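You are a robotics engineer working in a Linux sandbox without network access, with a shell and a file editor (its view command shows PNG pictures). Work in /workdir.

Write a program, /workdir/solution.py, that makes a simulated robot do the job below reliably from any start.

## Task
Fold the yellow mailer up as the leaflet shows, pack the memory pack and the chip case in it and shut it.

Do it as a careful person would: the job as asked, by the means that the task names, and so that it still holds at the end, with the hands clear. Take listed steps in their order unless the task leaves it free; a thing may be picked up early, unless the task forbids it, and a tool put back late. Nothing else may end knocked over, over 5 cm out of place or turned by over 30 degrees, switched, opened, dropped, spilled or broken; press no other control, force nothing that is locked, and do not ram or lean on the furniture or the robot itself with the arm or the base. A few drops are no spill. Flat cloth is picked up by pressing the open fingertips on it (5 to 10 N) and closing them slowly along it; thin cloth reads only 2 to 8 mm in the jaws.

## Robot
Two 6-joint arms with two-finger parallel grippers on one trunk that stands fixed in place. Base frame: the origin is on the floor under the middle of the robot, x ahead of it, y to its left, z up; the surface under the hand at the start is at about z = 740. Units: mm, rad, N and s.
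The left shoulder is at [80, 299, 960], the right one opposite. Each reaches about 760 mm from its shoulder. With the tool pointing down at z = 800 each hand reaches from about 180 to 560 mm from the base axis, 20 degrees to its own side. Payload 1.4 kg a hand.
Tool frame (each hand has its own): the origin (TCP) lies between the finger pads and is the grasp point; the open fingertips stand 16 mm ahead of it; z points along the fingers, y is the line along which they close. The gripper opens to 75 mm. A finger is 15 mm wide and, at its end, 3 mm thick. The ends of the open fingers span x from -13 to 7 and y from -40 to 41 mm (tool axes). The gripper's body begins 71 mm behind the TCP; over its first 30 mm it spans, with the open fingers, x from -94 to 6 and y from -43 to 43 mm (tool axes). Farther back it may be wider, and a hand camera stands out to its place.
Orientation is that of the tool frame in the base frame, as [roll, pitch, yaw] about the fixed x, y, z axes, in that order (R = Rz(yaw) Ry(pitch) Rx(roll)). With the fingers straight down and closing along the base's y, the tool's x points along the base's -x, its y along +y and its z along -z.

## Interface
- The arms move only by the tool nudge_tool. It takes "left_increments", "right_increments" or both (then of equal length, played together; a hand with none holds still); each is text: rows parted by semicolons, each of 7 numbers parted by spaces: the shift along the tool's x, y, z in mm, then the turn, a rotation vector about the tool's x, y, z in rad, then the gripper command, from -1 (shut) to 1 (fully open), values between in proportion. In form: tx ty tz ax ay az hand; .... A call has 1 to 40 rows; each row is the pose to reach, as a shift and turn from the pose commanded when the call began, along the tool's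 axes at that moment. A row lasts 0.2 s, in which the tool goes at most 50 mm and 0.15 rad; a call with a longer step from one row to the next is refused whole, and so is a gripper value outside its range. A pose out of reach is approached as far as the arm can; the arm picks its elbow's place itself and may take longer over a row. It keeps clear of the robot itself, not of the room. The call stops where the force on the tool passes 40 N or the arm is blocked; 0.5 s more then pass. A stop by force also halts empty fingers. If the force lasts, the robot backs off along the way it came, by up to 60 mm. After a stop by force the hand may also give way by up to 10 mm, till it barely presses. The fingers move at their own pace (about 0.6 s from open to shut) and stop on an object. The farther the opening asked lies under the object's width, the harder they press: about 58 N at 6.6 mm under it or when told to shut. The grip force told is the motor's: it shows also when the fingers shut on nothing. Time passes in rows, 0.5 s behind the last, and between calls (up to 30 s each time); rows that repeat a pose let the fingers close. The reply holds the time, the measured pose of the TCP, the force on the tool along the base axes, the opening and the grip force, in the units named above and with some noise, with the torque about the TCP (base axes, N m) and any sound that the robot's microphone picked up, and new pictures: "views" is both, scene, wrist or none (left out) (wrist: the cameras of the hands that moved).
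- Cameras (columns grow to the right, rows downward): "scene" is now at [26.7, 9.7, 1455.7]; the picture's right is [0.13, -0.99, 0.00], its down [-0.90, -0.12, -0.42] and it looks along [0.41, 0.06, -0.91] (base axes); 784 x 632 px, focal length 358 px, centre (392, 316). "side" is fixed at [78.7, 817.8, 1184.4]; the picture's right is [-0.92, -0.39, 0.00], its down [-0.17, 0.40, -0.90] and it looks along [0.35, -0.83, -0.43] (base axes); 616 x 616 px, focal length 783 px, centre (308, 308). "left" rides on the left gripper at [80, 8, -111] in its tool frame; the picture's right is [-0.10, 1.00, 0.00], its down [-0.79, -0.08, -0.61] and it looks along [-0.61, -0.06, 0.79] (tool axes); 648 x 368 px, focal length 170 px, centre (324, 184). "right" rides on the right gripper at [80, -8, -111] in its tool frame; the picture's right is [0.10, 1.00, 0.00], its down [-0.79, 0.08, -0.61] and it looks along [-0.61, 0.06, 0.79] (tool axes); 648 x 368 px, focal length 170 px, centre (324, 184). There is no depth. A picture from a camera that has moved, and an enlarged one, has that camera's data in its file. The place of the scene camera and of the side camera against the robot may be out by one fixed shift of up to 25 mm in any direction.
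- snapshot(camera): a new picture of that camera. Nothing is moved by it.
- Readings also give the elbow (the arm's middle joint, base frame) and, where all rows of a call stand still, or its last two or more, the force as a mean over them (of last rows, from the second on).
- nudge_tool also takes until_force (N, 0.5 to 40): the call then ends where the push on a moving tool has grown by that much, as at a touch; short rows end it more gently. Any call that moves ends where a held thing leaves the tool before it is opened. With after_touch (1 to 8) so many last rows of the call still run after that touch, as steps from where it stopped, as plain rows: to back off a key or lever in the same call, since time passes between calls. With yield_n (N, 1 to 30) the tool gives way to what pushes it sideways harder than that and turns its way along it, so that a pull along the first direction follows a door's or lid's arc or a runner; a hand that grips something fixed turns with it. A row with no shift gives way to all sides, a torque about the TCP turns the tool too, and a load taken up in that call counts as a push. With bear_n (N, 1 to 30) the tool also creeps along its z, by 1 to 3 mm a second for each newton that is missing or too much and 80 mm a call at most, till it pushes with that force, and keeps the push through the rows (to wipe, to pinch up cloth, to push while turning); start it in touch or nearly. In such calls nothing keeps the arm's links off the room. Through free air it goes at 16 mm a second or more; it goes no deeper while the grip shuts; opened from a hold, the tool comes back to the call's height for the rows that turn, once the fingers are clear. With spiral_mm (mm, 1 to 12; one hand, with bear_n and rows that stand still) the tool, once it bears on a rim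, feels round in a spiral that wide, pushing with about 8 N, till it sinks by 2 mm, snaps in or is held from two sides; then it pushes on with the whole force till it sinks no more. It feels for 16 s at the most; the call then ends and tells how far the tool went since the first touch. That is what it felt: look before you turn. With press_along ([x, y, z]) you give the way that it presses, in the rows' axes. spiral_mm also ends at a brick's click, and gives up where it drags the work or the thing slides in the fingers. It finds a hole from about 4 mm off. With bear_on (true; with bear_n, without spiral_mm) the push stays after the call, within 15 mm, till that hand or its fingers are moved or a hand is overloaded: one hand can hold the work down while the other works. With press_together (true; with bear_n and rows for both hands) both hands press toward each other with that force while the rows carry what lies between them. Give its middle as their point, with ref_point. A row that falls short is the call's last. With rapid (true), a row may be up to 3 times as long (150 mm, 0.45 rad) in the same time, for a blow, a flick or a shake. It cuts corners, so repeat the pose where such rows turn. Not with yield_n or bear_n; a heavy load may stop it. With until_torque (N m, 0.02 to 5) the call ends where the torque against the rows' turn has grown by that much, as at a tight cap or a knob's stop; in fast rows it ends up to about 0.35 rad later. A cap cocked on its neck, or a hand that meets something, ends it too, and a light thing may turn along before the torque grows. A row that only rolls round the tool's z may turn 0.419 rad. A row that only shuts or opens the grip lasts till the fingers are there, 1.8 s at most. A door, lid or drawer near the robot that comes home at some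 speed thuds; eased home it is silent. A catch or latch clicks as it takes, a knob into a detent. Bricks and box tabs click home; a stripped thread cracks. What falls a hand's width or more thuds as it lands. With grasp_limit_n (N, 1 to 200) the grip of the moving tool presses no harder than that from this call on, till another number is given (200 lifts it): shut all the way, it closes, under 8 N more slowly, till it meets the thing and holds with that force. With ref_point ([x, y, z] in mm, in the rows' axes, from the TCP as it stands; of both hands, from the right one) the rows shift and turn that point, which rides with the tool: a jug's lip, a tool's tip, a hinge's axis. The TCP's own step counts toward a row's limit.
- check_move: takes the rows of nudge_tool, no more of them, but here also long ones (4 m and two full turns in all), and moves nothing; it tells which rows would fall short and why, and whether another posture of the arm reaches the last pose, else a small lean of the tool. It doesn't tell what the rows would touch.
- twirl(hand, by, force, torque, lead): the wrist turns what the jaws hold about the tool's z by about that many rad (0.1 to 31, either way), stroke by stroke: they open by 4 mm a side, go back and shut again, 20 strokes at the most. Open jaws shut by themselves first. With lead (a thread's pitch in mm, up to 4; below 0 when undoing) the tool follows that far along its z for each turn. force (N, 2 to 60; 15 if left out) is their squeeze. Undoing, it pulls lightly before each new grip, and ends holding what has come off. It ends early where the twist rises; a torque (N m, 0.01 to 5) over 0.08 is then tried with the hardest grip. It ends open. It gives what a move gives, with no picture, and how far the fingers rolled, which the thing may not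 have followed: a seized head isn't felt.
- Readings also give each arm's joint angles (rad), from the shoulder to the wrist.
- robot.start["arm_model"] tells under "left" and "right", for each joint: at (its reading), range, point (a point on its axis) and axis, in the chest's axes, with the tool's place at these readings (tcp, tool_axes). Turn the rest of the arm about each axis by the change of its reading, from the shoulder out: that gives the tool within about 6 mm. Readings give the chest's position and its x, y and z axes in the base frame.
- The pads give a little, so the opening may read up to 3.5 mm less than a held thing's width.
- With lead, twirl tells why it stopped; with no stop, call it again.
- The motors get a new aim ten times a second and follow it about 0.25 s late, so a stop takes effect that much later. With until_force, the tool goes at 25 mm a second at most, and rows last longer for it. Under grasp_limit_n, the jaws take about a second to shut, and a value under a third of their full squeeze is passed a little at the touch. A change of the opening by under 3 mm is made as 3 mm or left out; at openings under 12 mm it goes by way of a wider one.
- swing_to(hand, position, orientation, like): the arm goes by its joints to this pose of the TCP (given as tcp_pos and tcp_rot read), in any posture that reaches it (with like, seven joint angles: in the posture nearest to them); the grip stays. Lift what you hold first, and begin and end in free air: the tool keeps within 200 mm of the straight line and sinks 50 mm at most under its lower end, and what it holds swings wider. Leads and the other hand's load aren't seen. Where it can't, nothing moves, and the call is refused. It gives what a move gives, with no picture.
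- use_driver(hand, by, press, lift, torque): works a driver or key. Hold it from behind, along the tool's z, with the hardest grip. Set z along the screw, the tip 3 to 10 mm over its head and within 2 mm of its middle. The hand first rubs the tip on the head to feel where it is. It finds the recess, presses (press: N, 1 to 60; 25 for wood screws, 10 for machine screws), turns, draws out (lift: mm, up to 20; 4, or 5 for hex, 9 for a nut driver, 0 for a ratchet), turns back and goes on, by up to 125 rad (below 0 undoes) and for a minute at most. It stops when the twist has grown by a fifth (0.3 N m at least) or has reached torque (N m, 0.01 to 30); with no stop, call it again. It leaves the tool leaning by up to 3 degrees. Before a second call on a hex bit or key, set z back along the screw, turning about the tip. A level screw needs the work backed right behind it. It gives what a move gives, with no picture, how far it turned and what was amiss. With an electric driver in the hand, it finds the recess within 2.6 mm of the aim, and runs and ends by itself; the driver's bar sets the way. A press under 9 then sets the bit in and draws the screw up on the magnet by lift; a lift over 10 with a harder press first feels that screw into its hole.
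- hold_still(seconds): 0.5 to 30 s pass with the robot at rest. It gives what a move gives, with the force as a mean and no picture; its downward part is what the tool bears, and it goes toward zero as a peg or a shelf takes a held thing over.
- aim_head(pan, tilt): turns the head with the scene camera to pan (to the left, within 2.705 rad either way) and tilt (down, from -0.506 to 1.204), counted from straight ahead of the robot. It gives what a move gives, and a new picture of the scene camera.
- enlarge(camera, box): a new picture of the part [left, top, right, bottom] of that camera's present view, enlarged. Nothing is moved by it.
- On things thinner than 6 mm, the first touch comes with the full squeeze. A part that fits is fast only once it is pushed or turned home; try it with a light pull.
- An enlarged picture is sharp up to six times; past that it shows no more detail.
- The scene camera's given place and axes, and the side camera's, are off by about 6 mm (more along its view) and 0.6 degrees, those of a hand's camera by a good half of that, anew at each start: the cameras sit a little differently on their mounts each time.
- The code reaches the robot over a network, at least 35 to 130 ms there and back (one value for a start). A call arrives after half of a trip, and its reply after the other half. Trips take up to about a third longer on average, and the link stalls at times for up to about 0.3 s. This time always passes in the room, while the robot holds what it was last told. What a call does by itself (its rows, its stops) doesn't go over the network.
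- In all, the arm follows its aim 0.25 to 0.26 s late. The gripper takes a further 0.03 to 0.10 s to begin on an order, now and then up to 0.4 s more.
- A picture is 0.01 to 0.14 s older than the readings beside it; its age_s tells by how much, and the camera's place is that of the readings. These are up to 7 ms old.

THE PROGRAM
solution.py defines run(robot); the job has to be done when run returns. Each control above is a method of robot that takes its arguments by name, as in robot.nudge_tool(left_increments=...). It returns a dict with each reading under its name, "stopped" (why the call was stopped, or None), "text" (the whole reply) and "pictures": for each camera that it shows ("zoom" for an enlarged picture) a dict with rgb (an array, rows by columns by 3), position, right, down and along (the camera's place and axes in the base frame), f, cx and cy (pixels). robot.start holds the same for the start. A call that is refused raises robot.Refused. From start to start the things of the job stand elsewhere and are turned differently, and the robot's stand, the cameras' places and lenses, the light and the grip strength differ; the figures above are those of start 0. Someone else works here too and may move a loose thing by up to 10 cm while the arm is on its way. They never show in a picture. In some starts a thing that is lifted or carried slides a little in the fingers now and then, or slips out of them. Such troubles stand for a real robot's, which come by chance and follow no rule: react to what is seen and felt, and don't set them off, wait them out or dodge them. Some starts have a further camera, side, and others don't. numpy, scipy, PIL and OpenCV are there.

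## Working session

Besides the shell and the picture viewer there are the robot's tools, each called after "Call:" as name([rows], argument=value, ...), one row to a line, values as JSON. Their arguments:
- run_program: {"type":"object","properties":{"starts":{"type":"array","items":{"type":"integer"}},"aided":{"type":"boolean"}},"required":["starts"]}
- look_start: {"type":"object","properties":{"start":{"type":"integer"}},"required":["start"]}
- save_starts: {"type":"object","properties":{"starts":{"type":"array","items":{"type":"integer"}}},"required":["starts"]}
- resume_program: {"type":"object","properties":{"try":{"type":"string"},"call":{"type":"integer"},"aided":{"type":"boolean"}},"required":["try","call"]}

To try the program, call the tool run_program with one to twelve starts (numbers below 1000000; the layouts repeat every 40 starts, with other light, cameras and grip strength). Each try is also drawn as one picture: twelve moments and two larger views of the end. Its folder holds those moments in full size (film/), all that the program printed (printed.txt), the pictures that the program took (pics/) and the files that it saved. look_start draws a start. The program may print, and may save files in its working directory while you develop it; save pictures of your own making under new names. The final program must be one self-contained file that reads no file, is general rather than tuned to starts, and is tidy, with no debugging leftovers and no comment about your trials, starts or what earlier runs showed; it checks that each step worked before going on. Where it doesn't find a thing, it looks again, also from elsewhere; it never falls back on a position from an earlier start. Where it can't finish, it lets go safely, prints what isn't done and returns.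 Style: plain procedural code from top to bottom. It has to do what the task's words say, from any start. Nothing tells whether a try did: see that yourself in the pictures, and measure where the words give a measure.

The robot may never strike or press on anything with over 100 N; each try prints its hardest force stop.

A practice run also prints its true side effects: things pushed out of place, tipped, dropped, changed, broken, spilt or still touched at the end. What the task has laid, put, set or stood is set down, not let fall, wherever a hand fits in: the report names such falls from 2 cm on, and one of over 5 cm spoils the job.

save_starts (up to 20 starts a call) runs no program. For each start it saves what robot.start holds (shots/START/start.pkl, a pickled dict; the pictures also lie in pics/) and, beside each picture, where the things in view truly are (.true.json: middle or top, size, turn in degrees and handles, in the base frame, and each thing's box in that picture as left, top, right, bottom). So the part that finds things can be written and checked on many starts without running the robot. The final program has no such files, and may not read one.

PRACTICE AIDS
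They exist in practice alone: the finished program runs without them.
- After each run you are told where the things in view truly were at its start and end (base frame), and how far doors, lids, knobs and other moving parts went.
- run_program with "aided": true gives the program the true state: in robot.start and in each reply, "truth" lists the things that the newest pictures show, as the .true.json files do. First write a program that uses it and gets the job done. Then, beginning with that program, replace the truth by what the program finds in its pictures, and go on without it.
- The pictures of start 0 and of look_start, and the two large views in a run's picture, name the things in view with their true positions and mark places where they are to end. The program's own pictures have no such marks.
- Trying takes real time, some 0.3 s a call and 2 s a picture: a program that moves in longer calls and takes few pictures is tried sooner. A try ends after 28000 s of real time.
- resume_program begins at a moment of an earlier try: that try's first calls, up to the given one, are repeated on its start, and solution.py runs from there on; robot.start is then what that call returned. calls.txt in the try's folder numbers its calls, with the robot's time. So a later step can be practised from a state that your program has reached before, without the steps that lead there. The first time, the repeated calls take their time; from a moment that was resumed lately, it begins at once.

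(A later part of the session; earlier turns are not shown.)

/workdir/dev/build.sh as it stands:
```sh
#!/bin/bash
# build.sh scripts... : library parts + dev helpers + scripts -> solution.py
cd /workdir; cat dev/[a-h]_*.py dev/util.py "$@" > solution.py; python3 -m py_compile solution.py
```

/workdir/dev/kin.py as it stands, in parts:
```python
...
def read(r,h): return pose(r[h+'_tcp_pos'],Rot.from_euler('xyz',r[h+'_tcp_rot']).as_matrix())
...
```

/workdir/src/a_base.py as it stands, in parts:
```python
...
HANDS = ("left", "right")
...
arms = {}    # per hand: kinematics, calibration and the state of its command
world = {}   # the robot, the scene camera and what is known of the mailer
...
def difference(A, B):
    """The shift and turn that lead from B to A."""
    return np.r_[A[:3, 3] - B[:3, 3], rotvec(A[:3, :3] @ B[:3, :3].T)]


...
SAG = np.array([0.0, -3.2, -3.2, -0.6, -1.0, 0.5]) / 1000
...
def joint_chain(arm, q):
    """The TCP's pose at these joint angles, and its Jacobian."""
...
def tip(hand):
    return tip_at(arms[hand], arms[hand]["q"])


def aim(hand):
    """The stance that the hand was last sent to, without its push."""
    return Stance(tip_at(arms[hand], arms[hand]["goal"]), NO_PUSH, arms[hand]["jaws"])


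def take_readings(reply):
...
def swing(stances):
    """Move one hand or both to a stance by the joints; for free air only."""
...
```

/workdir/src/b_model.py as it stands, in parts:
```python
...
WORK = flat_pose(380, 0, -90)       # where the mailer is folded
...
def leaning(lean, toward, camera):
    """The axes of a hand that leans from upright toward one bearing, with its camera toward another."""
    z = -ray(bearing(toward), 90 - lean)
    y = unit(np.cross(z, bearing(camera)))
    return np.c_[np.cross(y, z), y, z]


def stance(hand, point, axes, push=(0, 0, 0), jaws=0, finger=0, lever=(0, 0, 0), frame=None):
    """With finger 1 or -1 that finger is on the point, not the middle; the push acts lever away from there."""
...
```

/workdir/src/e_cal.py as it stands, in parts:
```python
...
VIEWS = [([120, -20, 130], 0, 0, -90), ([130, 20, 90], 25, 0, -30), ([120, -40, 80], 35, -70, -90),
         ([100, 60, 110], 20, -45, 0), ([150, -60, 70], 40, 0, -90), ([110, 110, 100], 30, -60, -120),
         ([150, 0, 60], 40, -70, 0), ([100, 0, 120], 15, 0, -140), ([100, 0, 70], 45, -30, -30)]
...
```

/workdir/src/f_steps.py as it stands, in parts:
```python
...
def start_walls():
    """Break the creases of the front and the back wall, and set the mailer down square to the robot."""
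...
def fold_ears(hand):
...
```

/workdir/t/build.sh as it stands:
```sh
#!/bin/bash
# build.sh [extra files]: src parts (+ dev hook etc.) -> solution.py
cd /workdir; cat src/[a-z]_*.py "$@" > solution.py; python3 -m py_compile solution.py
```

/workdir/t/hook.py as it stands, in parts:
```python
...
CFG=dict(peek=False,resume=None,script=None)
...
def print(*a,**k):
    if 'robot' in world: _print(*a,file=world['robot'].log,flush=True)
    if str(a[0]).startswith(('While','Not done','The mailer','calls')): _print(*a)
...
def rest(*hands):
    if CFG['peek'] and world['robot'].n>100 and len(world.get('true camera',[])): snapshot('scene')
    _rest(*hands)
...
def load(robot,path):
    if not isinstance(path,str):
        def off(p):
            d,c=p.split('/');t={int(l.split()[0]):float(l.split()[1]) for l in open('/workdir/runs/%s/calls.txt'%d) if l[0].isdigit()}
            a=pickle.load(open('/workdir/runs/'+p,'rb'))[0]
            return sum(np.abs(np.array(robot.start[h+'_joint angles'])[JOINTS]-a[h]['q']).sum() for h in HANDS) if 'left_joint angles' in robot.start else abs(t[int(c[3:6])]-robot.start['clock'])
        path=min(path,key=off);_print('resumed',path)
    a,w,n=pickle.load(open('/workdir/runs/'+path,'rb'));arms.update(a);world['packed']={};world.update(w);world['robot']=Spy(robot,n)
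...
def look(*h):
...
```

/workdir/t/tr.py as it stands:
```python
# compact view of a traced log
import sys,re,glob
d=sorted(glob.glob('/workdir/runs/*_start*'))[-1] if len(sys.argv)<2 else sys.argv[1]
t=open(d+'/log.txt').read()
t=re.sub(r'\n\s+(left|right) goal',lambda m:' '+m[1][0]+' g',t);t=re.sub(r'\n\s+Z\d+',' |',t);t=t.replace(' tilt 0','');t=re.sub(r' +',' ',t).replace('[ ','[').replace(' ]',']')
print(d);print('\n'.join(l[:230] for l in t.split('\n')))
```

View /tmp/m.png

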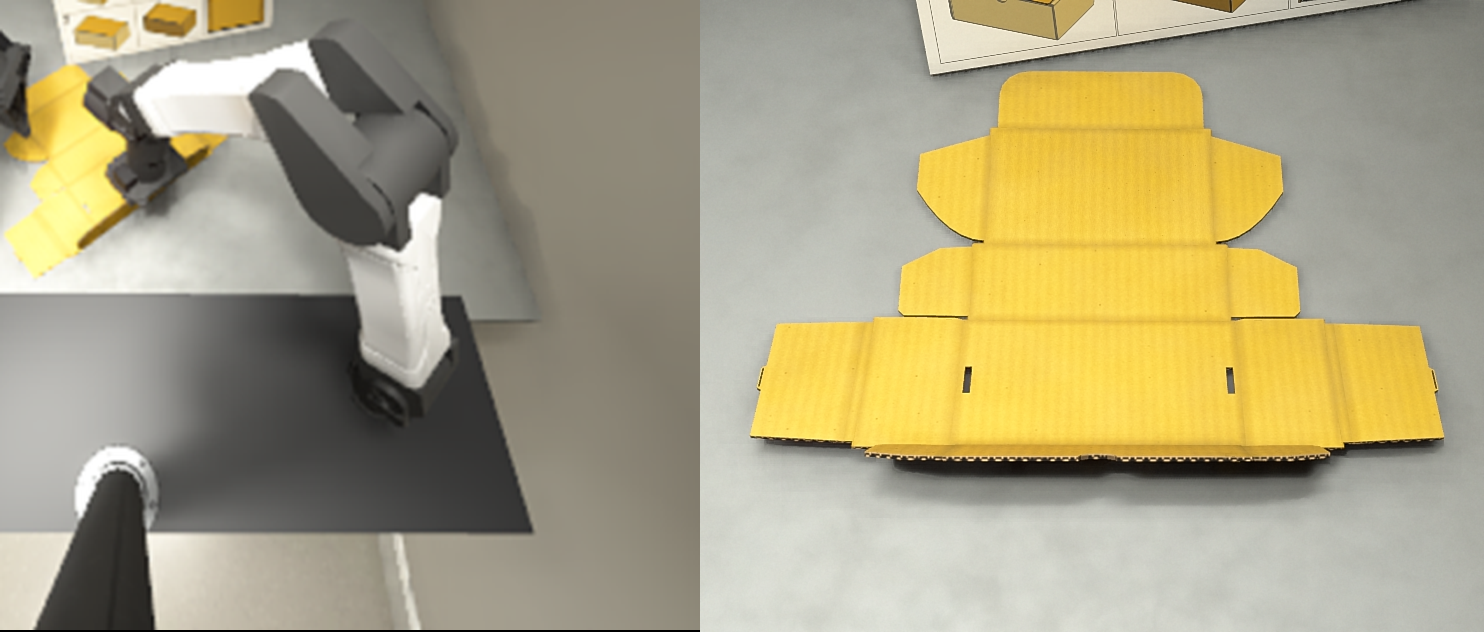

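```bash
cd /workdir; cat > /tmp/c.py <<'E'
def _s():
    if world['robot'].n==116: start_walls();look('front','back')
    else: fold_ears('right');look('front','back','right front ear','right back ear')
CFG.update(resume=['103_start33/ck_116.pkl','103_start26/ck_165.pkl'],script=_s,trace=['start_walls','fold_front_ear','fold_back_ear','fold_ears'],split=['start_walls'],zoom=((0,50,50),230))
E
t/build.sh t/hook.py /tmp/c.py
```

```text
(no output)
```

Call:
resume_program(try="103_start33", call=116, aided=true)

```text
start 33: the program ran to its end; ended at 266 s after 72 calls; force stops 0; side effects: none; picture: runs/104_start33/film.png
truly, at the start (base frame, mm): yellow mailer middle [363.0, -30.0, 741.0], turned -109.0 degrees; memory pack middle [406.0, 349.0, 748.0], turned -95.0 degrees; yellow mailer inside top [367.0, -32.0, 743.0], turned -109.0 degrees; chip case middle [316.0, -295.0, 748.0], turned 4.0 degrees; yellow mailer right wall top middle [314.0, -176.0, 741.0], turned to -0.0 degrees (shut 90.0, open 0.0); yellow mailer right inner wall middle [304.0, -206.0, 741.0], turned to -0.0 degrees (shut 90.0, open 0.0); yellow mailer right outer wall middle [325.0, -144.0, 741.0], turned to -0.0 degrees (shut 90.0, open 0.0); yellow mailer right back ear middle [403.0, -160.0, 741.0], turned to 0.0 degrees (shut 90.0, open 0.0); yellow mailer right front ear middle [253.0, -109.0, 741.0], turned to -0.0 degrees (shut 90.0, open 0.0); yellow mailer right lid wing middle [483.0, -178.0, 741.0], turned to 0.0 degrees (shut 90.0, open 0.0); yellow mailer back wall middle [440.0, -56.0, 741.0], turned to -0.0 degrees (shut 90.0, open 0.0); yellow mailer left front ear middle [323.0, 99.0, 741.0], turned to -0.0 degrees (shut 90.0, open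 0.0); yellow mailer front wall middle [287.0, -4.0, 741.0], turned to 0.0 degrees (shut 90.0, open 0.0); yellow mailer lid middle [515.0, -82.0, 741.0], turned to -0.0 degrees (shut 90.0, open 0.0); yellow mailer left outer wall middle [402.0, 84.0, 741.0], turned to -0.0 degrees (shut 90.0, open 0.0); yellow mailer left wall top middle [413.0, 115.0, 741.0], turned to -0.0 degrees (shut 90.0, open 0.0)
truly, at the end (base frame, mm): yellow mailer middle [376.0, -9.0, 756.0], turned -90.0 degrees; memory pack middle [406.0, 349.0, 748.0], turned -95.0 degrees; yellow mailer inside top [380.0, -9.0, 756.0], turned -90.0 degrees; chip case middle [418.0, -376.0, 748.0], turned 1.0 degrees; yellow mailer right inner wall middle [377.0, -194.0, 757.0], turned to 0.1 degrees (shut 90.0, open 0.0); yellow mailer left inner wall middle [375.0, 176.0, 757.0], turned to -0.0 degrees (shut 90.0, open 0.0); yellow mailer right front ear middle [314.0, -119.0, 795.0], turned to -0.0 degrees (shut 90.0, open 0.0); yellow mailer left front ear middle [313.0, 101.0, 795.0], turned to 0.2 degrees (shut 90.0, open 0.0); yellow mailer right wall top middle [377.0, -162.0, 756.0], turned to -0.1 degrees (shut 90.0, open 0.0); yellow mailer left wall top middle [375.0, 144.0, 756.0], turned to 0.4 degrees (shut 90.0, open 0.0); yellow mailer right outer wall middle [376.0, -129.0, 756.0], turned to 0.7 degrees (shut 90.0, open 0.0); yellow mailer left outer wall middle [375.0, 112.0, 756.0], turned to 0.5 degrees (shut 90.0, open 0.0); yellow mailer right back ear middle [454.0, -118.0, 743.0], turned to 0.3 degrees (shut 90.0, open 0.0); yellow mailer left back ear middle [453.0, 101.0, 743.0], turned to 0.2 degrees (shut 90.0, open 0.0); yellow mailer front wall middle [313.0, -9.0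, 796.0], turned to 46.9 degrees (shut 90.0, open 0.0)
truly, parts that move: yellow mailer right wall top turns from 90 (shut) to 0 (open) degrees: -0 at the start, -0.2 to -0 on the way, -0.1 at the end; yellow mailer right inner wall turns from 90 (shut) to 0 (open) degrees: -0 at the start, -0 to 0.2 on the way, 0.1 at the end; yellow mailer right outer wall turns from 90 (shut) to 0 (open) degrees: -0 at the start, -0.1 to 2.1 on the way, 0.7 at the end; yellow mailer right back ear turns from 90 (shut) to 0 (open) degrees: 0 at the start, 0 to 0.4 on the way, 0.3 at the end; yellow mailer right front ear turns from 90 (shut) to 0 (open) degrees: -0 at the start, -0 to 0.2 on the way, -0 at the end; yellow mailer right lid wing turns from 90 (shut) to 0 (open) degrees: 0 at the start, 0 to 0.3 on the way, 0.3 at the end; yellow mailer back wall turns from 90 (shut) to 0 (open) degrees: -0 at the start, -0 to 86 on the way, 19 at the end; yellow mailer left front ear turns from 90 (shut) to 0 (open) degrees: -0 at the start, -0 to 0.2 on the way, 0.2 at the end
resumed 103_start33/ck_116.pkl
calls 188 clock 266.4 clicks 0
```

Call:
resume_program(try="103_start26", call=165, aided=true)

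```text
start 26: the program ran to its end; ended at 427 s after 38 calls; force stops 1, the hardest at 40 N; side effects: none; picture: runs/105_start26/film.png
truly, at the start (base frame, mm): yellow mailer middle [327.0, 150.0, 741.0], turned -109.0 degrees; memory pack middle [334.0, 447.0, 748.0], turned 77.0 degrees; yellow mailer inside top [331.0, 149.0, 743.0], turned -109.0 degrees; chip case middle [373.0, -185.0, 748.0], turned -8.0 degrees; yellow mailer right inner wall middle [266.0, -25.0, 741.0], turned to -0.0 degrees (shut 90.0, open 0.0); yellow mailer right wall top middle [277.0, 5.0, 741.0], turned to -0.0 degrees (shut 90.0, open 0.0); yellow mailer right outer wall middle [288.0, 36.0, 741.0], turned to -0.0 degrees (shut 90.0, open 0.0); yellow mailer right back ear middle [366.0, 20.0, 741.0], turned to 0.0 degrees (shut 90.0, open 0.0); yellow mailer right front ear middle [216.0, 73.0, 741.0], turned to -0.0 degrees (shut 90.0, open 0.0); yellow mailer right lid wing middle [446.0, 2.0, 741.0], turned to 0.0 degrees (shut 90.0, open 0.0); yellow mailer back wall middle [404.0, 123.0, 741.0], turned to -0.0 degrees (shut 90.0, open 0.0); yellow mailer front wall middle [251.0, 177.0, 741.0], turned to 0.0 degrees (shut 90.0, open 0.0); yellow mailer lid middle [479.0, 97.0, 741.0], turned to -0.0 degrees (shut 90.0, open 0.0); yellow mailer tuck flap middle [550.0, 72.0, 741.0], turned to -0.0 degrees (shut 90.0, open 0.0); yellow mailer left back ear middle [439.0, 228.0, 741.0], turned to 0.0 degrees (shut 90.0, open 0.0); yellow mailer left outer wall middle [367.0, 264.0, 741.0], turned to -0.0 degrees (shut 90.0, open 0.0)
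truly, at the end (base frame, mm): yellow mailer middle [384.0, -3.0, 742.0], turned -84.0 degrees; memory pack middle [334.0, 447.0, 748.0], turned 77.0 degrees; yellow mailer inside top [388.0, -3.0, 743.0], turned -84.0 degrees; chip case middle [414.0, -374.0, 748.0], turned 0.0 degrees; yellow mailer left inner wall middle [365.0, 181.0, 742.0], turned to 0.1 degrees (shut 90.0, open 0.0); yellow mailer right inner wall middle [404.0, -187.0, 742.0], turned to 0.5 degrees (shut 90.0, open 0.0); yellow mailer right front ear middle [345.0, -118.0, 770.0], turned to 7.6 degrees (shut 90.0, open 0.0); yellow mailer left wall top middle [369.0, 149.0, 742.0], turned to 1.3 degrees (shut 90.0, open 0.0); yellow mailer left front ear middle [316.0, 100.0, 769.0], turned to -7.4 degrees (shut 90.0, open 0.0); yellow mailer right wall top middle [400.0, -156.0, 742.0], turned to 1.1 degrees (shut 90.0, open 0.0); yellow mailer left lid wing middle [446.0, 105.0, 849.0], turned to 0.4 degrees (shut 90.0, open 0.0); yellow mailer left outer wall middle [372.0, 117.0, 742.0], turned to -0.0 degrees (shut 90.0, open 0.0); yellow mailer right outer wall middle [397.0, -123.0, 742.0], turned to 0.0 degrees (shut 90.0, open 0.0); yellow mailer right lid wing middle [467.0, -96.0, 849.0], turned to 0.3 degrees (shut 90.0, open 0.0); yellow mailer left back ear middle [435.0, 112.0, 768.0], turned to -14.5 degrees (shut 90.0, open 0.0); yellow mailer right back ear middle [459.0, -105.0, 768.0], turned to -15.7 degrees (shut 90.0, open 0.0)
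truly, parts that move: yellow mailer right inner wall turns from 90 (shut) to 0 (open) degrees: -0 at the start, -0 to 1.2 on the way, 0.5 at the end; yellow mailer right wall top turns from 90 (shut) to 0 (open) degrees: -0 at the start, -0.9 to 1.2 on the way, 1.1 at the end; yellow mailer right outer wall turns from 90 (shut) to 0 (open) degrees: -0 at the start, -0.4 to 1 on the way, 0 at the end; yellow mailer right back ear turns from 90 (shut) to 0 (open) degrees: 0 at the start, -36.4 to 0.2 on the way, -15.7 at the end; yellow mailer right front ear turns from 90 (shut) to 0 (open) degrees: -0 at the start, -22.4 to 10.5 on the way, 7.6 at the end; yellow mailer right lid wing turns from 90 (shut) to 0 (open) degrees: 0 at the start, 0 to 0.3 on the way, 0.3 at the end; yellow mailer back wall turns from 90 (shut) to 0 (open) degrees: -0 at the start, -0.1 to 150.1 on the way, 78.5 at the end; yellow mailer front wall turns from 90 (shut) to 0 (open) degrees: 0 at the start, -4 to 146.6 on the way, 84 at the end
resumed 103_start26/ck_165.pkl
calls 203 clock 427.2 clicks 0
```

```bash
cd /workdir; python3 t/tr.py runs/104_start33 | cut -c1-170 | sed 's/start_walls://'; python3 t/tr.py runs/105_start26 | cut -c1-190
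```

```text
runs/104_start33
T117 lift_floor:1011 l g [6. 94. 61.4] is [6.3 90.6 58.4] F [-8. -4.9 0.1] gap 0.0 44.4 r g [24. -87.1 61.2] is [22.2 -89. 59.3] F [1.9 -6.5 1.3] gap 59.8 0.0
T118 lift_floor:1012 l g [6. 94. 10.4] is [5.3 90.4 8.1] F [0.4 0.6 2.4] gap 0.0 43.7 r g [24. -87.1 10.2] is [21.7 -89.9 8.] F [-0.1 1.2 2.8] gap 59.8 0.0
T119 lift_floor:1013 l g [6. 94. 1.4] is [4.2 91.4 -0.2] F [-2.8 0. 21.2] gap 0.0 43.8 r g [24. -87.1 1.2] is [22.1 -88.6 1.4] F [-0.9 1.5 9.1] gap 59.8 0.0
T120 lift_floor:1014 l g [6. 94. 1.4] is [3.9 89.9 -0.1] F [-5.2 1.6 19.9] gap 0.0 43.7 r g [24. -80.4 1.2] is [25.1 -77.6 3.3] F [1.3 -18.8 4.6] gap 60.5 4.7
T121 lift_floor:1015 r g [24. -33. 115.6] is [23.9 -35.4 113.] F [0.8 -15.8 2.3] gap 60.5 3.3
T122 lift_floor:1018 l g [6. 94. 1.4] is [4.2 91. 0.] F [-1.5 1.1 18.9] gap 0.0 43.8 r g [24. -83.6 61.8] is [24.2 -81.5 62.9] F [-0.5 6.6 -0.3] gap 59.8 0.1
T123 1028 r g [45. -102.5 86.8] is [45.8 -108.6 80.4] F [1.3 1.5 3.3] gap 72.8 0.0 | [-0.7 0.4] 0.2 tilt 13 ba=13
T125 1028 r g [45. -102.5 46.8] is [46.4 -110. 39.6] F [0.6 1.4 3.8] gap 72.8 0.0 | [-0.7 0.4] 0.2 tilt 13 ba=13
T127 1028 r g [45. -77.5 51.8] is [41.5 -74.3 58.2] F [-1.9 -2.2 -5.2] gap 72.8 0.1 | [-0.8 0.4] 0.2 tilt 14 ba=14
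T129 1029 r g [45. -77.5 51.8] is [42.4 -74.1 58.] F [-2.7 -4.6 -4.1] gap 2.4 57.3 | [-0.5 2.4] 0.3 tilt 20 fr=16 ba=20 ro=2
T131 1032 r g [45. -66.8 75.9] is [43.2 -60.2 83.8] F [-2.2 0.8 -9.3] gap 2.4 56.8 | [-0.4 8.8] 0.3 tilt 35 fr=3 ba=35 lo=2
T133 1032 r g [45. -47.7 100.2] is [43.5 -46.1 99.8] F [-2.1 -0.6 -9.7] gap 2.4 56.9 | [-0.4 14.] 0.2 tilt 44 ba=44
T135 1032 r g [45. -22.3 119.9] is [43.9 -26.1 115.6] F [-0.1 -8. -3.1] gap 2.4 56.8 | [-0.4 21.6] 0.3 tilt 56 ba=55
T137 1032 r g [45. 12.3 135.2] is [43.7 9.1 132.8] F [-0.8 -10.1 -3.1] gap 2.4 57.2 | [-0.5 34.9] 0.1 tilt 72 fr=-3 ba=72
T139 1032 r g [45. 41.3 140.4] is [43.3 39.7 139.6] F [0. -13.3 -2.7] gap 2.4 57.2 | [-0.3 47.3] 0.3 tilt 86 fr=-5 ba=86
T142 1035 r g [45. 14.8 136.1] is [42.5 15.1 136.1] F [-1.9 7.5 0.4] gap 2.4 56.6 | [-0.4 37.3] 0.3 tilt 75 fr=-2 ba=75
T144 1035 r g [45. -13.5 125.1] is [42.3 -9.2 126.8] F [-1.7 7.9 -2.2] gap 2.4 57.1 | [-0.2 27.9] 0.3 tilt 64 ba=64
T146 1035 r g [45. -30.9 114.1] is [41.2 -27.5 115.7] F [-0.8 7.8 -1.4] gap 2.4 57.2 | [-0.2 20.5] 0.3 tilt 54 fr=5 ba=54
T148 1036 l g [6. 94. 1.4] is [6.5 89.4 2.8] F [0.3 2.5 6.1] gap 0.0 43.8 | [-0.2 20.5] 0.3 tilt 54 fr=5 ba=54
T150 1036 l g [-9. 94. 26.4] is [-3.8 90.2 32.8] F [7.3 3.5 -3.1] gap 0.0 43.1 | [0.1 20.3] 0.2 tilt 55 fr=5 ba=54
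T152 1036 l g [-104. 104. 111.4] is [-103.6 101.4 112.7] F [6. 4.5 0.] gap 0.0 43.6 | [0.3 20.2] 0.2 tilt 55 fr=5 ba=54
T154 1037 r g [45. -45.2 99.8] is [39.7 -43.9 101.1] F [0.6 3.3 5.4] gap 2.4 56.8 | [0.3 12.4] -0.0 tilt 43 fr=17 ba=43
T156 1037 r g [45. -54.9 83.1] is [40. -58.1 80.1] F [2.2 -5.4 2.3] gap 2.4 57.0 | [0.3 3.4] 0.1 tilt 28 fr=37 ba=29
T158 1037 r g [45. -58. 64.9] is [41.7 -62.3 61.6] F [-0.5 -6.5 2.5] gap 2.4 57.0 | [0.2 -0.9] -0.0 tilt 16 fr=57 ba=18
T160 1037 r g [45. -57.1 51.8] is [41.8 -62.3 48.9] F [0.5 -5.9 2.] gap 2.4 57.3 | [0. -2.8] 0.0 tilt 8 fr=72 ba=11
T162 1037 r g [45. -51.5 39.8] is [42.6 -57.7 36.1] F [0.8 -7.9 2.3] gap 2.4 56.4 | [0.7 -4.3] 0.4 fr=90 ba=15
T164 1039 l g [-387.6 119.8 190.] is [-387.1 119.6 192.3] F [3.8 3. 1.7] gap 0.0 44.1 | [0.8 -4.2] 0.5 fr=90 ba=15
T166 1044 r g [59. -25.3 39.8] is [53.4 -25.2 40.5] F [3.5 -2.2 1.7] gap 2.4 57.4 | [-8.5 1.] 30.6 tilt 2 fr=86 ba=17
T168 1044 r g [55.9 -35. 39.8] is [49. -32.7 42.7] F [5.6 -4.4 2.1] gap 2.4 57.5 | [-8.3 4.4] 20.6 tilt 3 fr=85 ba=17
T170 1044 r g [51.2 -43.9 39.8] is [43.2 -39.9 43.1] F [6.2 -3.7 1.8] gap 2.4 56.5 | [-7.1 7.] 10.9 tilt 3 fr=84 ba=18
T172 1044 r g [45. -51.5 39.8] is [38.1 -45.2 42.7] F [6.8 -3.4 1.4] gap 2.4 56.7 | [-4.6 9.9] 1.4 tilt 3 fr=84 ba=18
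T174 1044 r g [45. -51.5 38.] is [37.3 -45.1 40.] F [1.2 0.5 4.4] gap 2.4 57.1 | [-3.9 9.5] 1.1 tilt 2 fr=86 ba=18
T176 1044 r g [45. -61.3 36.7] is [42.6 -62.5 38.2] F [-5.9 3.6 -1.1] gap 2.4 56.9 | [1.8 -0.9] 0.5 tilt 1 fr=74 ba=18
T178 1044 r g [45. -71.6 32.2] is [43.8 -75.1 31.4] F [-2.2 1.1 2.9] gap 2.4 57.6 | [2.8 -3.] 0.4 fr=58 ba=19
T180 1045 r g [45. -71.6 32.2] is [44.1 -75. 31.3] F [-0.3 1.4 1.8] gap 40.5 0.0 | [2.8 -0.9] 0.4 tilt 14 fr=48 ba=19
T182 1046 r g [45. -93.9 67.8] is [41.5 -93.9 70.3] F [1. 1.1 -3.2] gap 40.5 0.0 | [2.7 -4.] 0.1 tilt 16 fr=47 ba=19
T184 1047 r g [165. -93.9 97.8] is [166.8 -96.1 98.4] F [-5.4 0.2 -0.4] gap 40.5 0.0 | [2.7 -4.] 0.1 tilt 16 fr=47 ba=19
T186 1047 r g [385. -150. 190.] is [384.5 -148.4 191.8] F [-1.2 -0.4 -3.9] gap 0.0 38.9 | [2.7 -3.6] 0.1 tilt 16 fr=47 ba=19
L188 266s [slide the mailer to the middle] [376. -2.8] -90.0 moved [2.7 -4.] -0.0 fr=74 ERR fr:47 TILT16
calls 188 clock 266.4 clicks 0

runs/105_start26
T166 pin_flap:995 l g [-160. -12. 71.4] is [-162.7 -9.5 66.5] F [-0.9 -5.9 -0.6] gap 0.0 0.0
T167 pin_flap:995 l g [-140. -12. 10.4] is [-144.2 -10.1 5.7] F [-1.3 1. 2.6] gap 0.0 0.1
T168 pin_flap:995 l g [-140. -12. 1.4] is [-146.5 -8.7 0.3] F [-1.8 -1.1 24.1] gap 0.0 0.0
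T169 fold_front_ear:1128 r g [149.1 -76.3 83.9] is [145.3 -76.6 84.1] F [0.9 5.3 0.3] gap 0.0 37.5 | [1.1 -1.3] 0.0 
T171 fold_front_ear:1128 r g [119.1 -76.3 28.9] is [118.5 -86.8 22.7] F [1.8 1.7 3.5] gap 0.0 37.9 | [1.1 -1.3] 0.0 
T173 fold_front_ear:1129 r g [57.6 -37.6 20.7] is [56.3 -55.3 15.] F [0.3 5.3 -3.4] gap 0.0 37.1 | [0.7 4.6] 2.1 fr=104 ba=86 rfe=10
T176 fold_front_ear:1131 r g [98.2 -22.3 23.4] is [94.1 -36. 20.] F [-0.8 3.8 -3.1] gap 0.0 37.1 | [1.5 9.7] 4.0 fr=97 ba=86 rfe=8
T178 fold_front_ear:1132 r g [188.2 -22.3 93.4] is [184.5 -17. 93.2] F [-1. 0.1 -3.9] gap 0.0 36.9 | [2.3 12.] 4.9 fr=97 ba=86 rfe=8
T180 fold_front_ear:1132 r g [384. -147.6 190.] is [382.1 -141.7 187.6] F [-1.1 -0.7 -4.3] gap 0.0 37.3 | [2.3 11.9] 4.8 ba=84 rfe=8
T182 fold_back_ear:1144 r g [183.6 28.7 75.8] is [175.7 28.9 71.1] F [-0.8 -7.3 2.9] gap 0.0 37.6 | [2.3 12.] 4.9 ba=84 rfe=8
T184 fold_back_ear:1144 r g [113.6 88.7 15.8] is [107.5 85.2 14.1] F [2.9 7. -3.2] gap 0.0 37.4 | [2.4 12.1] 4.9 ba=79 rfe=8 rbe=-36
T186 fold_back_ear:1145 r g [84.5 21.4 27.6] is [74.1 17.2 27.3] F [0.7 5.3 -4.7] gap 0.0 37.4 | [2.2 12.] 4.9 ba=79 rfe=8
T188 fold_back_ear:1146 r g [121.3 42.8 23.9] is [112. 39.4 20.9] F [2.1 -4.9 3.3] gap 0.0 37.1 | [2.3 12.] 4.9 ba=79 rfe=8
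T190 fold_back_ear:1148 r g [57.6 38.3 24.7] is [45.3 40.4 28.6] F [4.6 -4.7 2.] gap 0.0 37.7 | [2.3 12.] 4.9 ba=78 rfe=8
T193 fold_back_ear:1150 r g [98.2 23. 27.4] is [94.1 19.5 24.5] F [-2.7 4.3 -4.3] gap 0.0 37.1 | [2.2 12.] 4.9 ba=78 rfe=8
T195 fold_back_ear:1151 r g [188.2 3. 97.4] is [182.7 6.9 97.4] F [-0.9 1.4 -4.5] gap 0.0 37.1 | [2.3 12.] 4.9 ba=78 rfe=8
T197 fold_back_ear:1151 r g [384. -147.6 190.] is [383.2 -141.3 188.3] F [-0.6 -1.2 -4.2] gap 0.0 36.9 | [2.3 11.9] 4.8 ba=78 rfe=8
T199 fold_ears:1160 l g [-160. -12. 71.4] is [-161.3 -5.4 71.1] F [1.2 -0.7 -2.7] gap 0.0 0.0 | [2.3 11.9] 4.8 ba=78 rfe=8
T201 fold_ears:1160 l g [-385.9 -136.9 190.] is [-384.8 -133.9 195.2] F [1.2 4. 1.7] gap 0.0 0.0 | [2.3 12.] 4.9 ba=78 rfe=8
L203 427s [raise the front and the back wall] [385.2 -0.2] -84.4 moved [1.4 13.] 4.8 fr=83 ba=79 li=2 lfe=-8 lbe=-13 rfe=8 rbe=-14 
calls 203 clock 427.2 clicks 0
```

```bash
cd /workdir; cat > t/fr.py <<'E'
import glob,pickle,sys,re
for f in sorted(glob.glob('/workdir/src/[a-z]_*.py')): exec(compile(open(f).read(),f.split('/')[-1],'exec'))
np.set_printoptions(precision=0,suppress=True,linewidth=200)
for pat in sys.argv[1:]:
  for d in sorted(glob.glob('/workdir/runs/%s*'%pat)):
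    D=[pickle.load(open(c,'rb'))[0] for c in sorted(glob.glob(d+'/ck_*.pkl'))]
    o=''
    for h in HANDS:
        L=np.array([a[h]['command'][:6]-a[h]['q']-SAG for a in D])*1000;S=np.array([a[h]['slack'] for a in D])
        o+=' | '+' '.join('%3s/%-3s'%tuple('%.0f'%np.median(L[S[:,j]*s>.99,j]) if (S[:,j]*s>.99).any() else '' for s in(1,-1)) for j in range(6))
    if D: print(d[14:].ljust(12),o)
print(D[0]['left']['q']*100)
E
python3 t/fr.py 103 101 09[3-7]
```

```text
103_start18   |    /-4    9/-8   15/-11  13/     16/-10  11/-14 |    /-5   13/-9   14/-15  13/     14/-15  15/-11
103_start23   |    /-11  -2/-6   15/-3    9/     11/-13   7/-19 |    /-8   18/-7   15/-21  13/     15/-18   9/-17
103_start24   |    /-8   15/-7   16/-12  12/     11/-8   13/-16 |    /-4   17/-10  16/-18  15/     16/-10  13/-15
103_start26   |    /-16    /-16  27/-5   10/      5/-19  -9/-40 |    /-26    /-36  32/-3   22/     12/-10  16/-8 
103_start27   |    /-8   19/-7   15/-11   8/     16/-21  13/-13 |    /-9   10/-8   19/-13  11/     15/-15  11/-16
103_start28   |    /-12  13/-9   15/-7   12/     14/-14  10/-18 |    /-3   14/-15  16/-11  17/     14/-9   14/-6 
103_start31   |    /-10  18/-10  14/-11  10/     12/-18   9/-16 |    /-6   11/-9   21/-10   8/     15/-16  15/-15
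103_start32   |    /-3    8/-11  21/-7   10/     16/-12  17/-12 |    /-7   12/-11  16/-12  13/     15/-13  10/-14
103_start33   |    /-10  14/-6   18/-12  12/-13   9/-12   9/-13 |   7/-2   17/-10  22/-17  14/     14/-12  22/-19
103_start35   |    /-11    /-4   16/     16/     12/     13/-22 |    /-8     /-4    8/     11/     10/      3/   
101_start16   |    /-8   12/-12  19/-15  15/     15/-16  13/-15 |    /-8    9/-9   18/-8   11/     13/-15  14/-16
101_start18   |    /-7    5/-12  17/-11  11/     15/-15  10/-14 |    /-8   13/-11  18/-12  10/     14/-12  12/-14
101_start19   |    /-4    5/-9   18/-12  18/     14/-8   13/-11 |    /-7   13/-9   20/-13  12/     13/-13  11/-19
101_start21   |    /-10   7/-6   16/-13  12/     14/-18   8/-17 |    /-12   8/-10  15/-11  11/     12/-13   9/-21
101_start26   |   6/-2     /-13  15/-16  22/     12/-13  15/-19 |    /-26    /-36  23/-10  25/     15/-12  19/-9 
101_start29   |    /-8   14/-8   14/-12  11/     15/-8    9/-14 |    /-8   15/-7   12/-13  15/     13/-11  14/-20
101_start35   |    /1     8/-5    4/-10  22/     24/-12  13/32  |    /-13  18/-10  26/-4    1/      4/-20   4/-17
101_start9    |    /-7   15/-11  19/-11  11/     13/-14  10/-16 |    /-6   15/-8   14/-16  14/     14/-13  15/-17
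093_start10   |    /-3   24/-11  15/-21  13/     13/-20   7/-10 |    /-5   20/-11  16/-19  16/     15/-14  14/-17
093_start12   |    /-8   16/-16  13/-16  15/     12/-18  13/-18 |    /-7   24/-9   19/-12   7/-13  10/-13  11/-15
093_start13   |    /-6   15/-18  23/-12  12/     13/-17  15/-16 |    /-10  19/-7   18/-5    6/     10/-13   5/-17
093_start15   |    /-5   15/-13  21/-6    5/     12/-15  12/-16 |    /-8   18/-15  21/-14  12/     14/-13   8/-17
093_start6    |    /-5   16/-14  22/-14  13/     12/-15  16/-14 |    /-9   18/-9   16/-11   9/     12/-19   8/-17Traceback (most recent call last):
  File "/workdir/t/fr.py", line 10, in <module>
    o+=' | '+' '.join('%3s/%-3s'%tuple('%.0f'%np.median(L[S[:,j]*s>.99,j]) if (S[:,j]*s>.99).any() else '' for s in(1,-1)) for j in range(6))
             ~~~~~~~~^^^^^^^^^^^^^^^^^^^^^^^^^^^^^^^^^^^^^^^^^^^^^^^^^^^^^^^^^^^^^^^^^^^^^^^^^^^^^^^^^^^^^^^^^^^^^^^^^^^^^^^^^^^^^^^^^^^^^^^^
  File "/workdir/t/fr.py", line 10, in <genexpr>
    o+=' | '+' '.join('%3s/%-3s'%tuple('%.0f'%np.median(L[S[:,j]*s>.99,j]) if (S[:,j]*s>.99).any() else '' for s in(1,-1)) for j in range(6))
                                 ~~~~~^^^^^^^^^^^^^^^^^^^^^^^^^^^^^^^^^^^^^^^^^^^^^^^^^^^^^^^^^^^^^^^^^^^^^^^^^^^^^^^^^^^^
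  File "/workdir/t/fr.py", line 10, in <genexpr>
    o+=' | '+' '.join('%3s/%-3s'%tuple('%.0f'%np.median(L[S[:,j]*s>.99,j]) if (S[:,j]*s>.99).any() else '' for s in(1,-1)) for j in range(6))
                                                                               ~^^^^^
IndexError: too many indices for array: array is 1-dimensional, but 2 were indexed
```

```bash
cd /workdir; cat > /tmp/c.py <<'E'
def lead(tag):
    print(tag,*[np.round((a['command'][:6]-a['q']-SAG)*1000).astype(int).tolist() for a in arms.values()],*[np.round(a['slack']).astype(int).tolist() for a in arms.values()],*[difference(tip(h),aim(h).pose)[:3] for h in HANDS])
def probe():
    for point,*lean in VIEWS[:6]:
        swing({hand: stance(hand, np.array(point)+[110,-60,60], leaning(*lean), frame=WORK) for hand in HANDS});lead('view')
    rest(*HANDS);lead('rest')
def _s():
    lead('before');probe()
    for h,a in arms.items():
        T=joint_chain(a,a['command'][:6])[0]
        r=world['robot'].swing_to(hand=h,position=T[:3,3].tolist(),orientation=Rotation.from_matrix(T[:3,:3]).as_euler('xyz').tolist(),like=np.insert(a['q'],2,0).tolist())
        take_readings(r);print(r['clock'],[l for l in r['text'].split('\n') if not l.startswith(('left_','right_','chest'))])
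    lead('after');probe()
CFG.update(resume=['103_start33/ck_116.pkl','103_start26/ck_165.pkl'],script=_s)
E
t/build.sh t/hook.py /tmp/c.py
```

```text
(no output)
```

Call:
resume_program(try="103_start26", call=165)

```text
start 26: the program ran to its end; ended at 408 s after 16 calls; force stops 0; side effects: none; picture: runs/106_start26/film.png
truly, at the start (base frame, mm): yellow mailer middle [327.0, 150.0, 741.0], turned -109.0 degrees; memory pack middle [334.0, 447.0, 748.0], turned 77.0 degrees; yellow mailer inside top [331.0, 149.0, 743.0], turned -109.0 degrees; chip case middle [373.0, -185.0, 748.0], turned -8.0 degrees; yellow mailer right inner wall middle [266.0, -25.0, 741.0], turned to -0.0 degrees (shut 90.0, open 0.0); yellow mailer right wall top middle [277.0, 5.0, 741.0], turned to -0.0 degrees (shut 90.0, open 0.0); yellow mailer right outer wall middle [288.0, 36.0, 741.0], turned to -0.0 degrees (shut 90.0, open 0.0); yellow mailer right back ear middle [366.0, 20.0, 741.0], turned to 0.0 degrees (shut 90.0, open 0.0); yellow mailer right front ear middle [216.0, 73.0, 741.0], turned to -0.0 degrees (shut 90.0, open 0.0); yellow mailer right lid wing middle [446.0, 2.0, 741.0], turned to 0.0 degrees (shut 90.0, open 0.0); yellow mailer back wall middle [404.0, 123.0, 741.0], turned to -0.0 degrees (shut 90.0, open 0.0); yellow mailer front wall middle [251.0, 177.0, 741.0], turned to 0.0 degrees (shut 90.0, open 0.0); yellow mailer lid middle [479.0, 97.0, 741.0], turned to -0.0 degrees (shut 90.0, open 0.0); yellow mailer tuck flap middle [550.0, 72.0, 741.0], turned to -0.0 degrees (shut 90.0, open 0.0); yellow mailer left back ear middle [439.0, 228.0, 741.0], turned to 0.0 degrees (shut 90.0, open 0.0); yellow mailer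 left outer wall middle [367.0, 264.0, 741.0], turned to -0.0 degrees (shut 90.0, open 0.0)
truly, at the end (base frame, mm): yellow mailer middle [371.0, -2.0, 742.0], turned -89.0 degrees; memory pack middle [334.0, 447.0, 748.0], turned 77.0 degrees; yellow mailer inside top [375.0, -2.0, 743.0], turned -89.0 degrees; chip case middle [414.0, -374.0, 748.0], turned 0.0 degrees; yellow mailer left inner wall middle [368.0, 183.0, 742.0], turned to 0.2 degrees (shut 90.0, open 0.0); yellow mailer right inner wall middle [375.0, -187.0, 742.0], turned to 0.1 degrees (shut 90.0, open 0.0); yellow mailer left front ear middle [312.0, 107.0, 769.0], turned to -7.5 degrees (shut 90.0, open 0.0); yellow mailer left wall top middle [368.0, 151.0, 742.0], turned to 1.3 degrees (shut 90.0, open 0.0); yellow mailer right front ear middle [316.0, -113.0, 769.0], turned to -7.5 degrees (shut 90.0, open 0.0); yellow mailer right wall top middle [374.0, -155.0, 742.0], turned to -0.1 degrees (shut 90.0, open 0.0); yellow mailer left lid wing middle [425.0, 100.0, 851.0], turned to 0.5 degrees (shut 90.0, open 0.0); yellow mailer right lid wing middle [429.0, -102.0, 851.0], turned to 0.3 degrees (shut 90.0, open 0.0); yellow mailer left outer wall middle [369.0, 119.0, 742.0], turned to -0.0 degrees (shut 90.0, open 0.0); yellow mailer right outer wall middle [374.0, -122.0, 742.0], turned to 0.1 degrees (shut 90.0, open 0.0); yellow mailer left back ear middle [428.0, 108.0, 769.0], turned to -14.6 degrees (shut 90.0, open 0.0); yellow mailer right back ear middle [432.0, -110.0, 769.0], turned to -14.6 degrees (shut 90.0, open 0.0)
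truly, parts that move: yellow mailer right inner wall turns from 90 (shut) to 0 (open) degrees: -0 at the start, -0 to 0.1 on the way, 0.1 at the end; yellow mailer right wall top turns from 90 (shut) to 0 (open) degrees: -0 at the start, -0.1 to -0 on the way, -0.1 at the end; yellow mailer right outer wall turns from 90 (shut) to 0 (open) degrees: -0 at the start, -0 to 0.1 on the way, 0.1 at the end; yellow mailer right back ear turns from 90 (shut) to 0 (open) degrees: 0 at the start, -14.6 to 0 on the way, -14.6 at the end; yellow mailer right front ear turns from 90 (shut) to 0 (open) degrees: -0 at the start, -7.5 to -0 on the way, -7.5 at the end; yellow mailer right lid wing turns from 90 (shut) to 0 (open) degrees: 0 at the start, 0 to 0.3 on the way, 0.3 at the end; yellow mailer back wall turns from 90 (shut) to 0 (open) degrees: -0 at the start, -0 to -0 on the way, -0 at the end; yellow mailer front wall turns from 90 (shut) to 0 (open) degrees: 0 at the start, 0 to 0 on the way, 0 at the end
resumed 103_start26/ck_165.pkl
calls 181 clock 408.1 clicks 0
```

Call:
resume_program(try="103_start33", call=116)

```text
start 33: the program ran to its end; ended at 245 s after 16 calls; force stops 0; side effects: none; picture: runs/107_start33/film.png
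truly, at the start (base frame, mm): yellow mailer middle [363.0, -30.0, 741.0], turned -109.0 degrees; memory pack middle [406.0, 349.0, 748.0], turned -95.0 degrees; yellow mailer inside top [367.0, -32.0, 743.0], turned -109.0 degrees; chip case middle [316.0, -295.0, 748.0], turned 4.0 degrees; yellow mailer right wall top middle [314.0, -176.0, 741.0], turned to -0.0 degrees (shut 90.0, open 0.0); yellow mailer right inner wall middle [304.0, -206.0, 741.0], turned to -0.0 degrees (shut 90.0, open 0.0); yellow mailer right outer wall middle [325.0, -144.0, 741.0], turned to -0.0 degrees (shut 90.0, open 0.0); yellow mailer right back ear middle [403.0, -160.0, 741.0], turned to 0.0 degrees (shut 90.0, open 0.0); yellow mailer right front ear middle [253.0, -109.0, 741.0], turned to -0.0 degrees (shut 90.0, open 0.0); yellow mailer right lid wing middle [483.0, -178.0, 741.0], turned to 0.0 degrees (shut 90.0, open 0.0); yellow mailer back wall middle [440.0, -56.0, 741.0], turned to -0.0 degrees (shut 90.0, open 0.0); yellow mailer left front ear middle [323.0, 99.0, 741.0], turned to -0.0 degrees (shut 90.0, open 0.0); yellow mailer front wall middle [287.0, -4.0, 741.0], turned to 0.0 degrees (shut 90.0, open 0.0); yellow mailer lid middle [515.0, -82.0, 741.0], turned to -0.0 degrees (shut 90.0, open 0.0); yellow mailer left outer wall middle [402.0, 84.0, 741.0], turned to -0.0 degrees (shut 90.0, open 0.0); yellow mailer left wall top middle [413.0, 115.0, 741.0], turned to -0.0 degrees (shut 90.0, open 0.0)
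truly, at the end (base frame, mm): yellow mailer middle [376.0, 1.0, 742.0], turned -51.0 degrees; memory pack middle [406.0, 349.0, 748.0], turned -95.0 degrees; yellow mailer inside top [379.0, 3.0, 743.0], turned -51.0 degrees; chip case middle [418.0, -376.0, 748.0], turned 1.0 degrees; yellow mailer left inner wall middle [260.0, 145.0, 742.0], turned to -0.0 degrees (shut 90.0, open 0.0); yellow mailer left wall top middle [280.0, 120.0, 742.0], turned to 0.4 degrees (shut 90.0, open 0.0); yellow mailer left back ear middle [369.0, 136.0, 742.0], turned to 0.1 degrees (shut 90.0, open 0.0); yellow mailer left lid wing middle [438.0, 180.0, 742.0], turned to 0.3 degrees (shut 90.0, open 0.0); yellow mailer left outer wall middle [301.0, 95.0, 742.0], turned to 0.1 degrees (shut 90.0, open 0.0); yellow mailer right front ear middle [383.0, -135.0, 742.0], turned to -0.0 degrees (shut 90.0, open 0.0); yellow mailer left front ear middle [245.0, 37.0, 742.0], turned to 0.2 degrees (shut 90.0, open 0.0); yellow mailer front wall middle [313.0, -50.0, 742.0], turned to 0.0 degrees (shut 90.0, open 0.0); yellow mailer right inner wall middle [492.0, -144.0, 742.0], turned to 0.2 degrees (shut 90.0, open 0.0); yellow mailer right wall top middle [472.0, -119.0, 742.0], turned to -0.1 degrees (shut 90.0, open 0.0); yellow mailer right outer wall middle [452.0, -93.0, 742.0], turned to 0.0 degrees (shut 90.0, open 0.0); yellow mailer lid middle [501.0, 101.0, 742.0], turned to 0.1 degrees (shut 90.0, open 0.0)
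truly, parts that move: yellow mailer right wall top turns from 90 (shut) to 0 (open) degrees: -0 at the start, -0.1 to -0 on the way, -0.1 at the end; yellow mailer right inner wall turns from 90 (shut) to 0 (open) degrees: -0 at the start, -0 to 0.2 on the way, 0.2 at the end; yellow mailer right outer wall turns from 90 (shut) to 0 (open) degrees: -0 at the start, -0 to -0 on the way, 0 at the end; yellow mailer right back ear turns from 90 (shut) to 0 (open) degrees: 0 at the start, 0 to 0 on the way, 0 at the end; yellow mailer right front ear turns from 90 (shut) to 0 (open) degrees: -0 at the start, -0 to -0 on the way, -0 at the end; yellow mailer right lid wing turns from 90 (shut) to 0 (open) degrees: 0 at the start, 0 to 0 on the way, 0 at the end; yellow mailer back wall turns from 90 (shut) to 0 (open) degrees: -0 at the start, -0 to -0 on the way, -0 at the end; yellow mailer left front ear turns from 90 (shut) to 0 (open) degrees: -0 at the start, -0 to 0.2 on the way, 0.2 at the end
resumed 103_start33/ck_116.pkl
calls 132 clock 244.5 clicks 0
```

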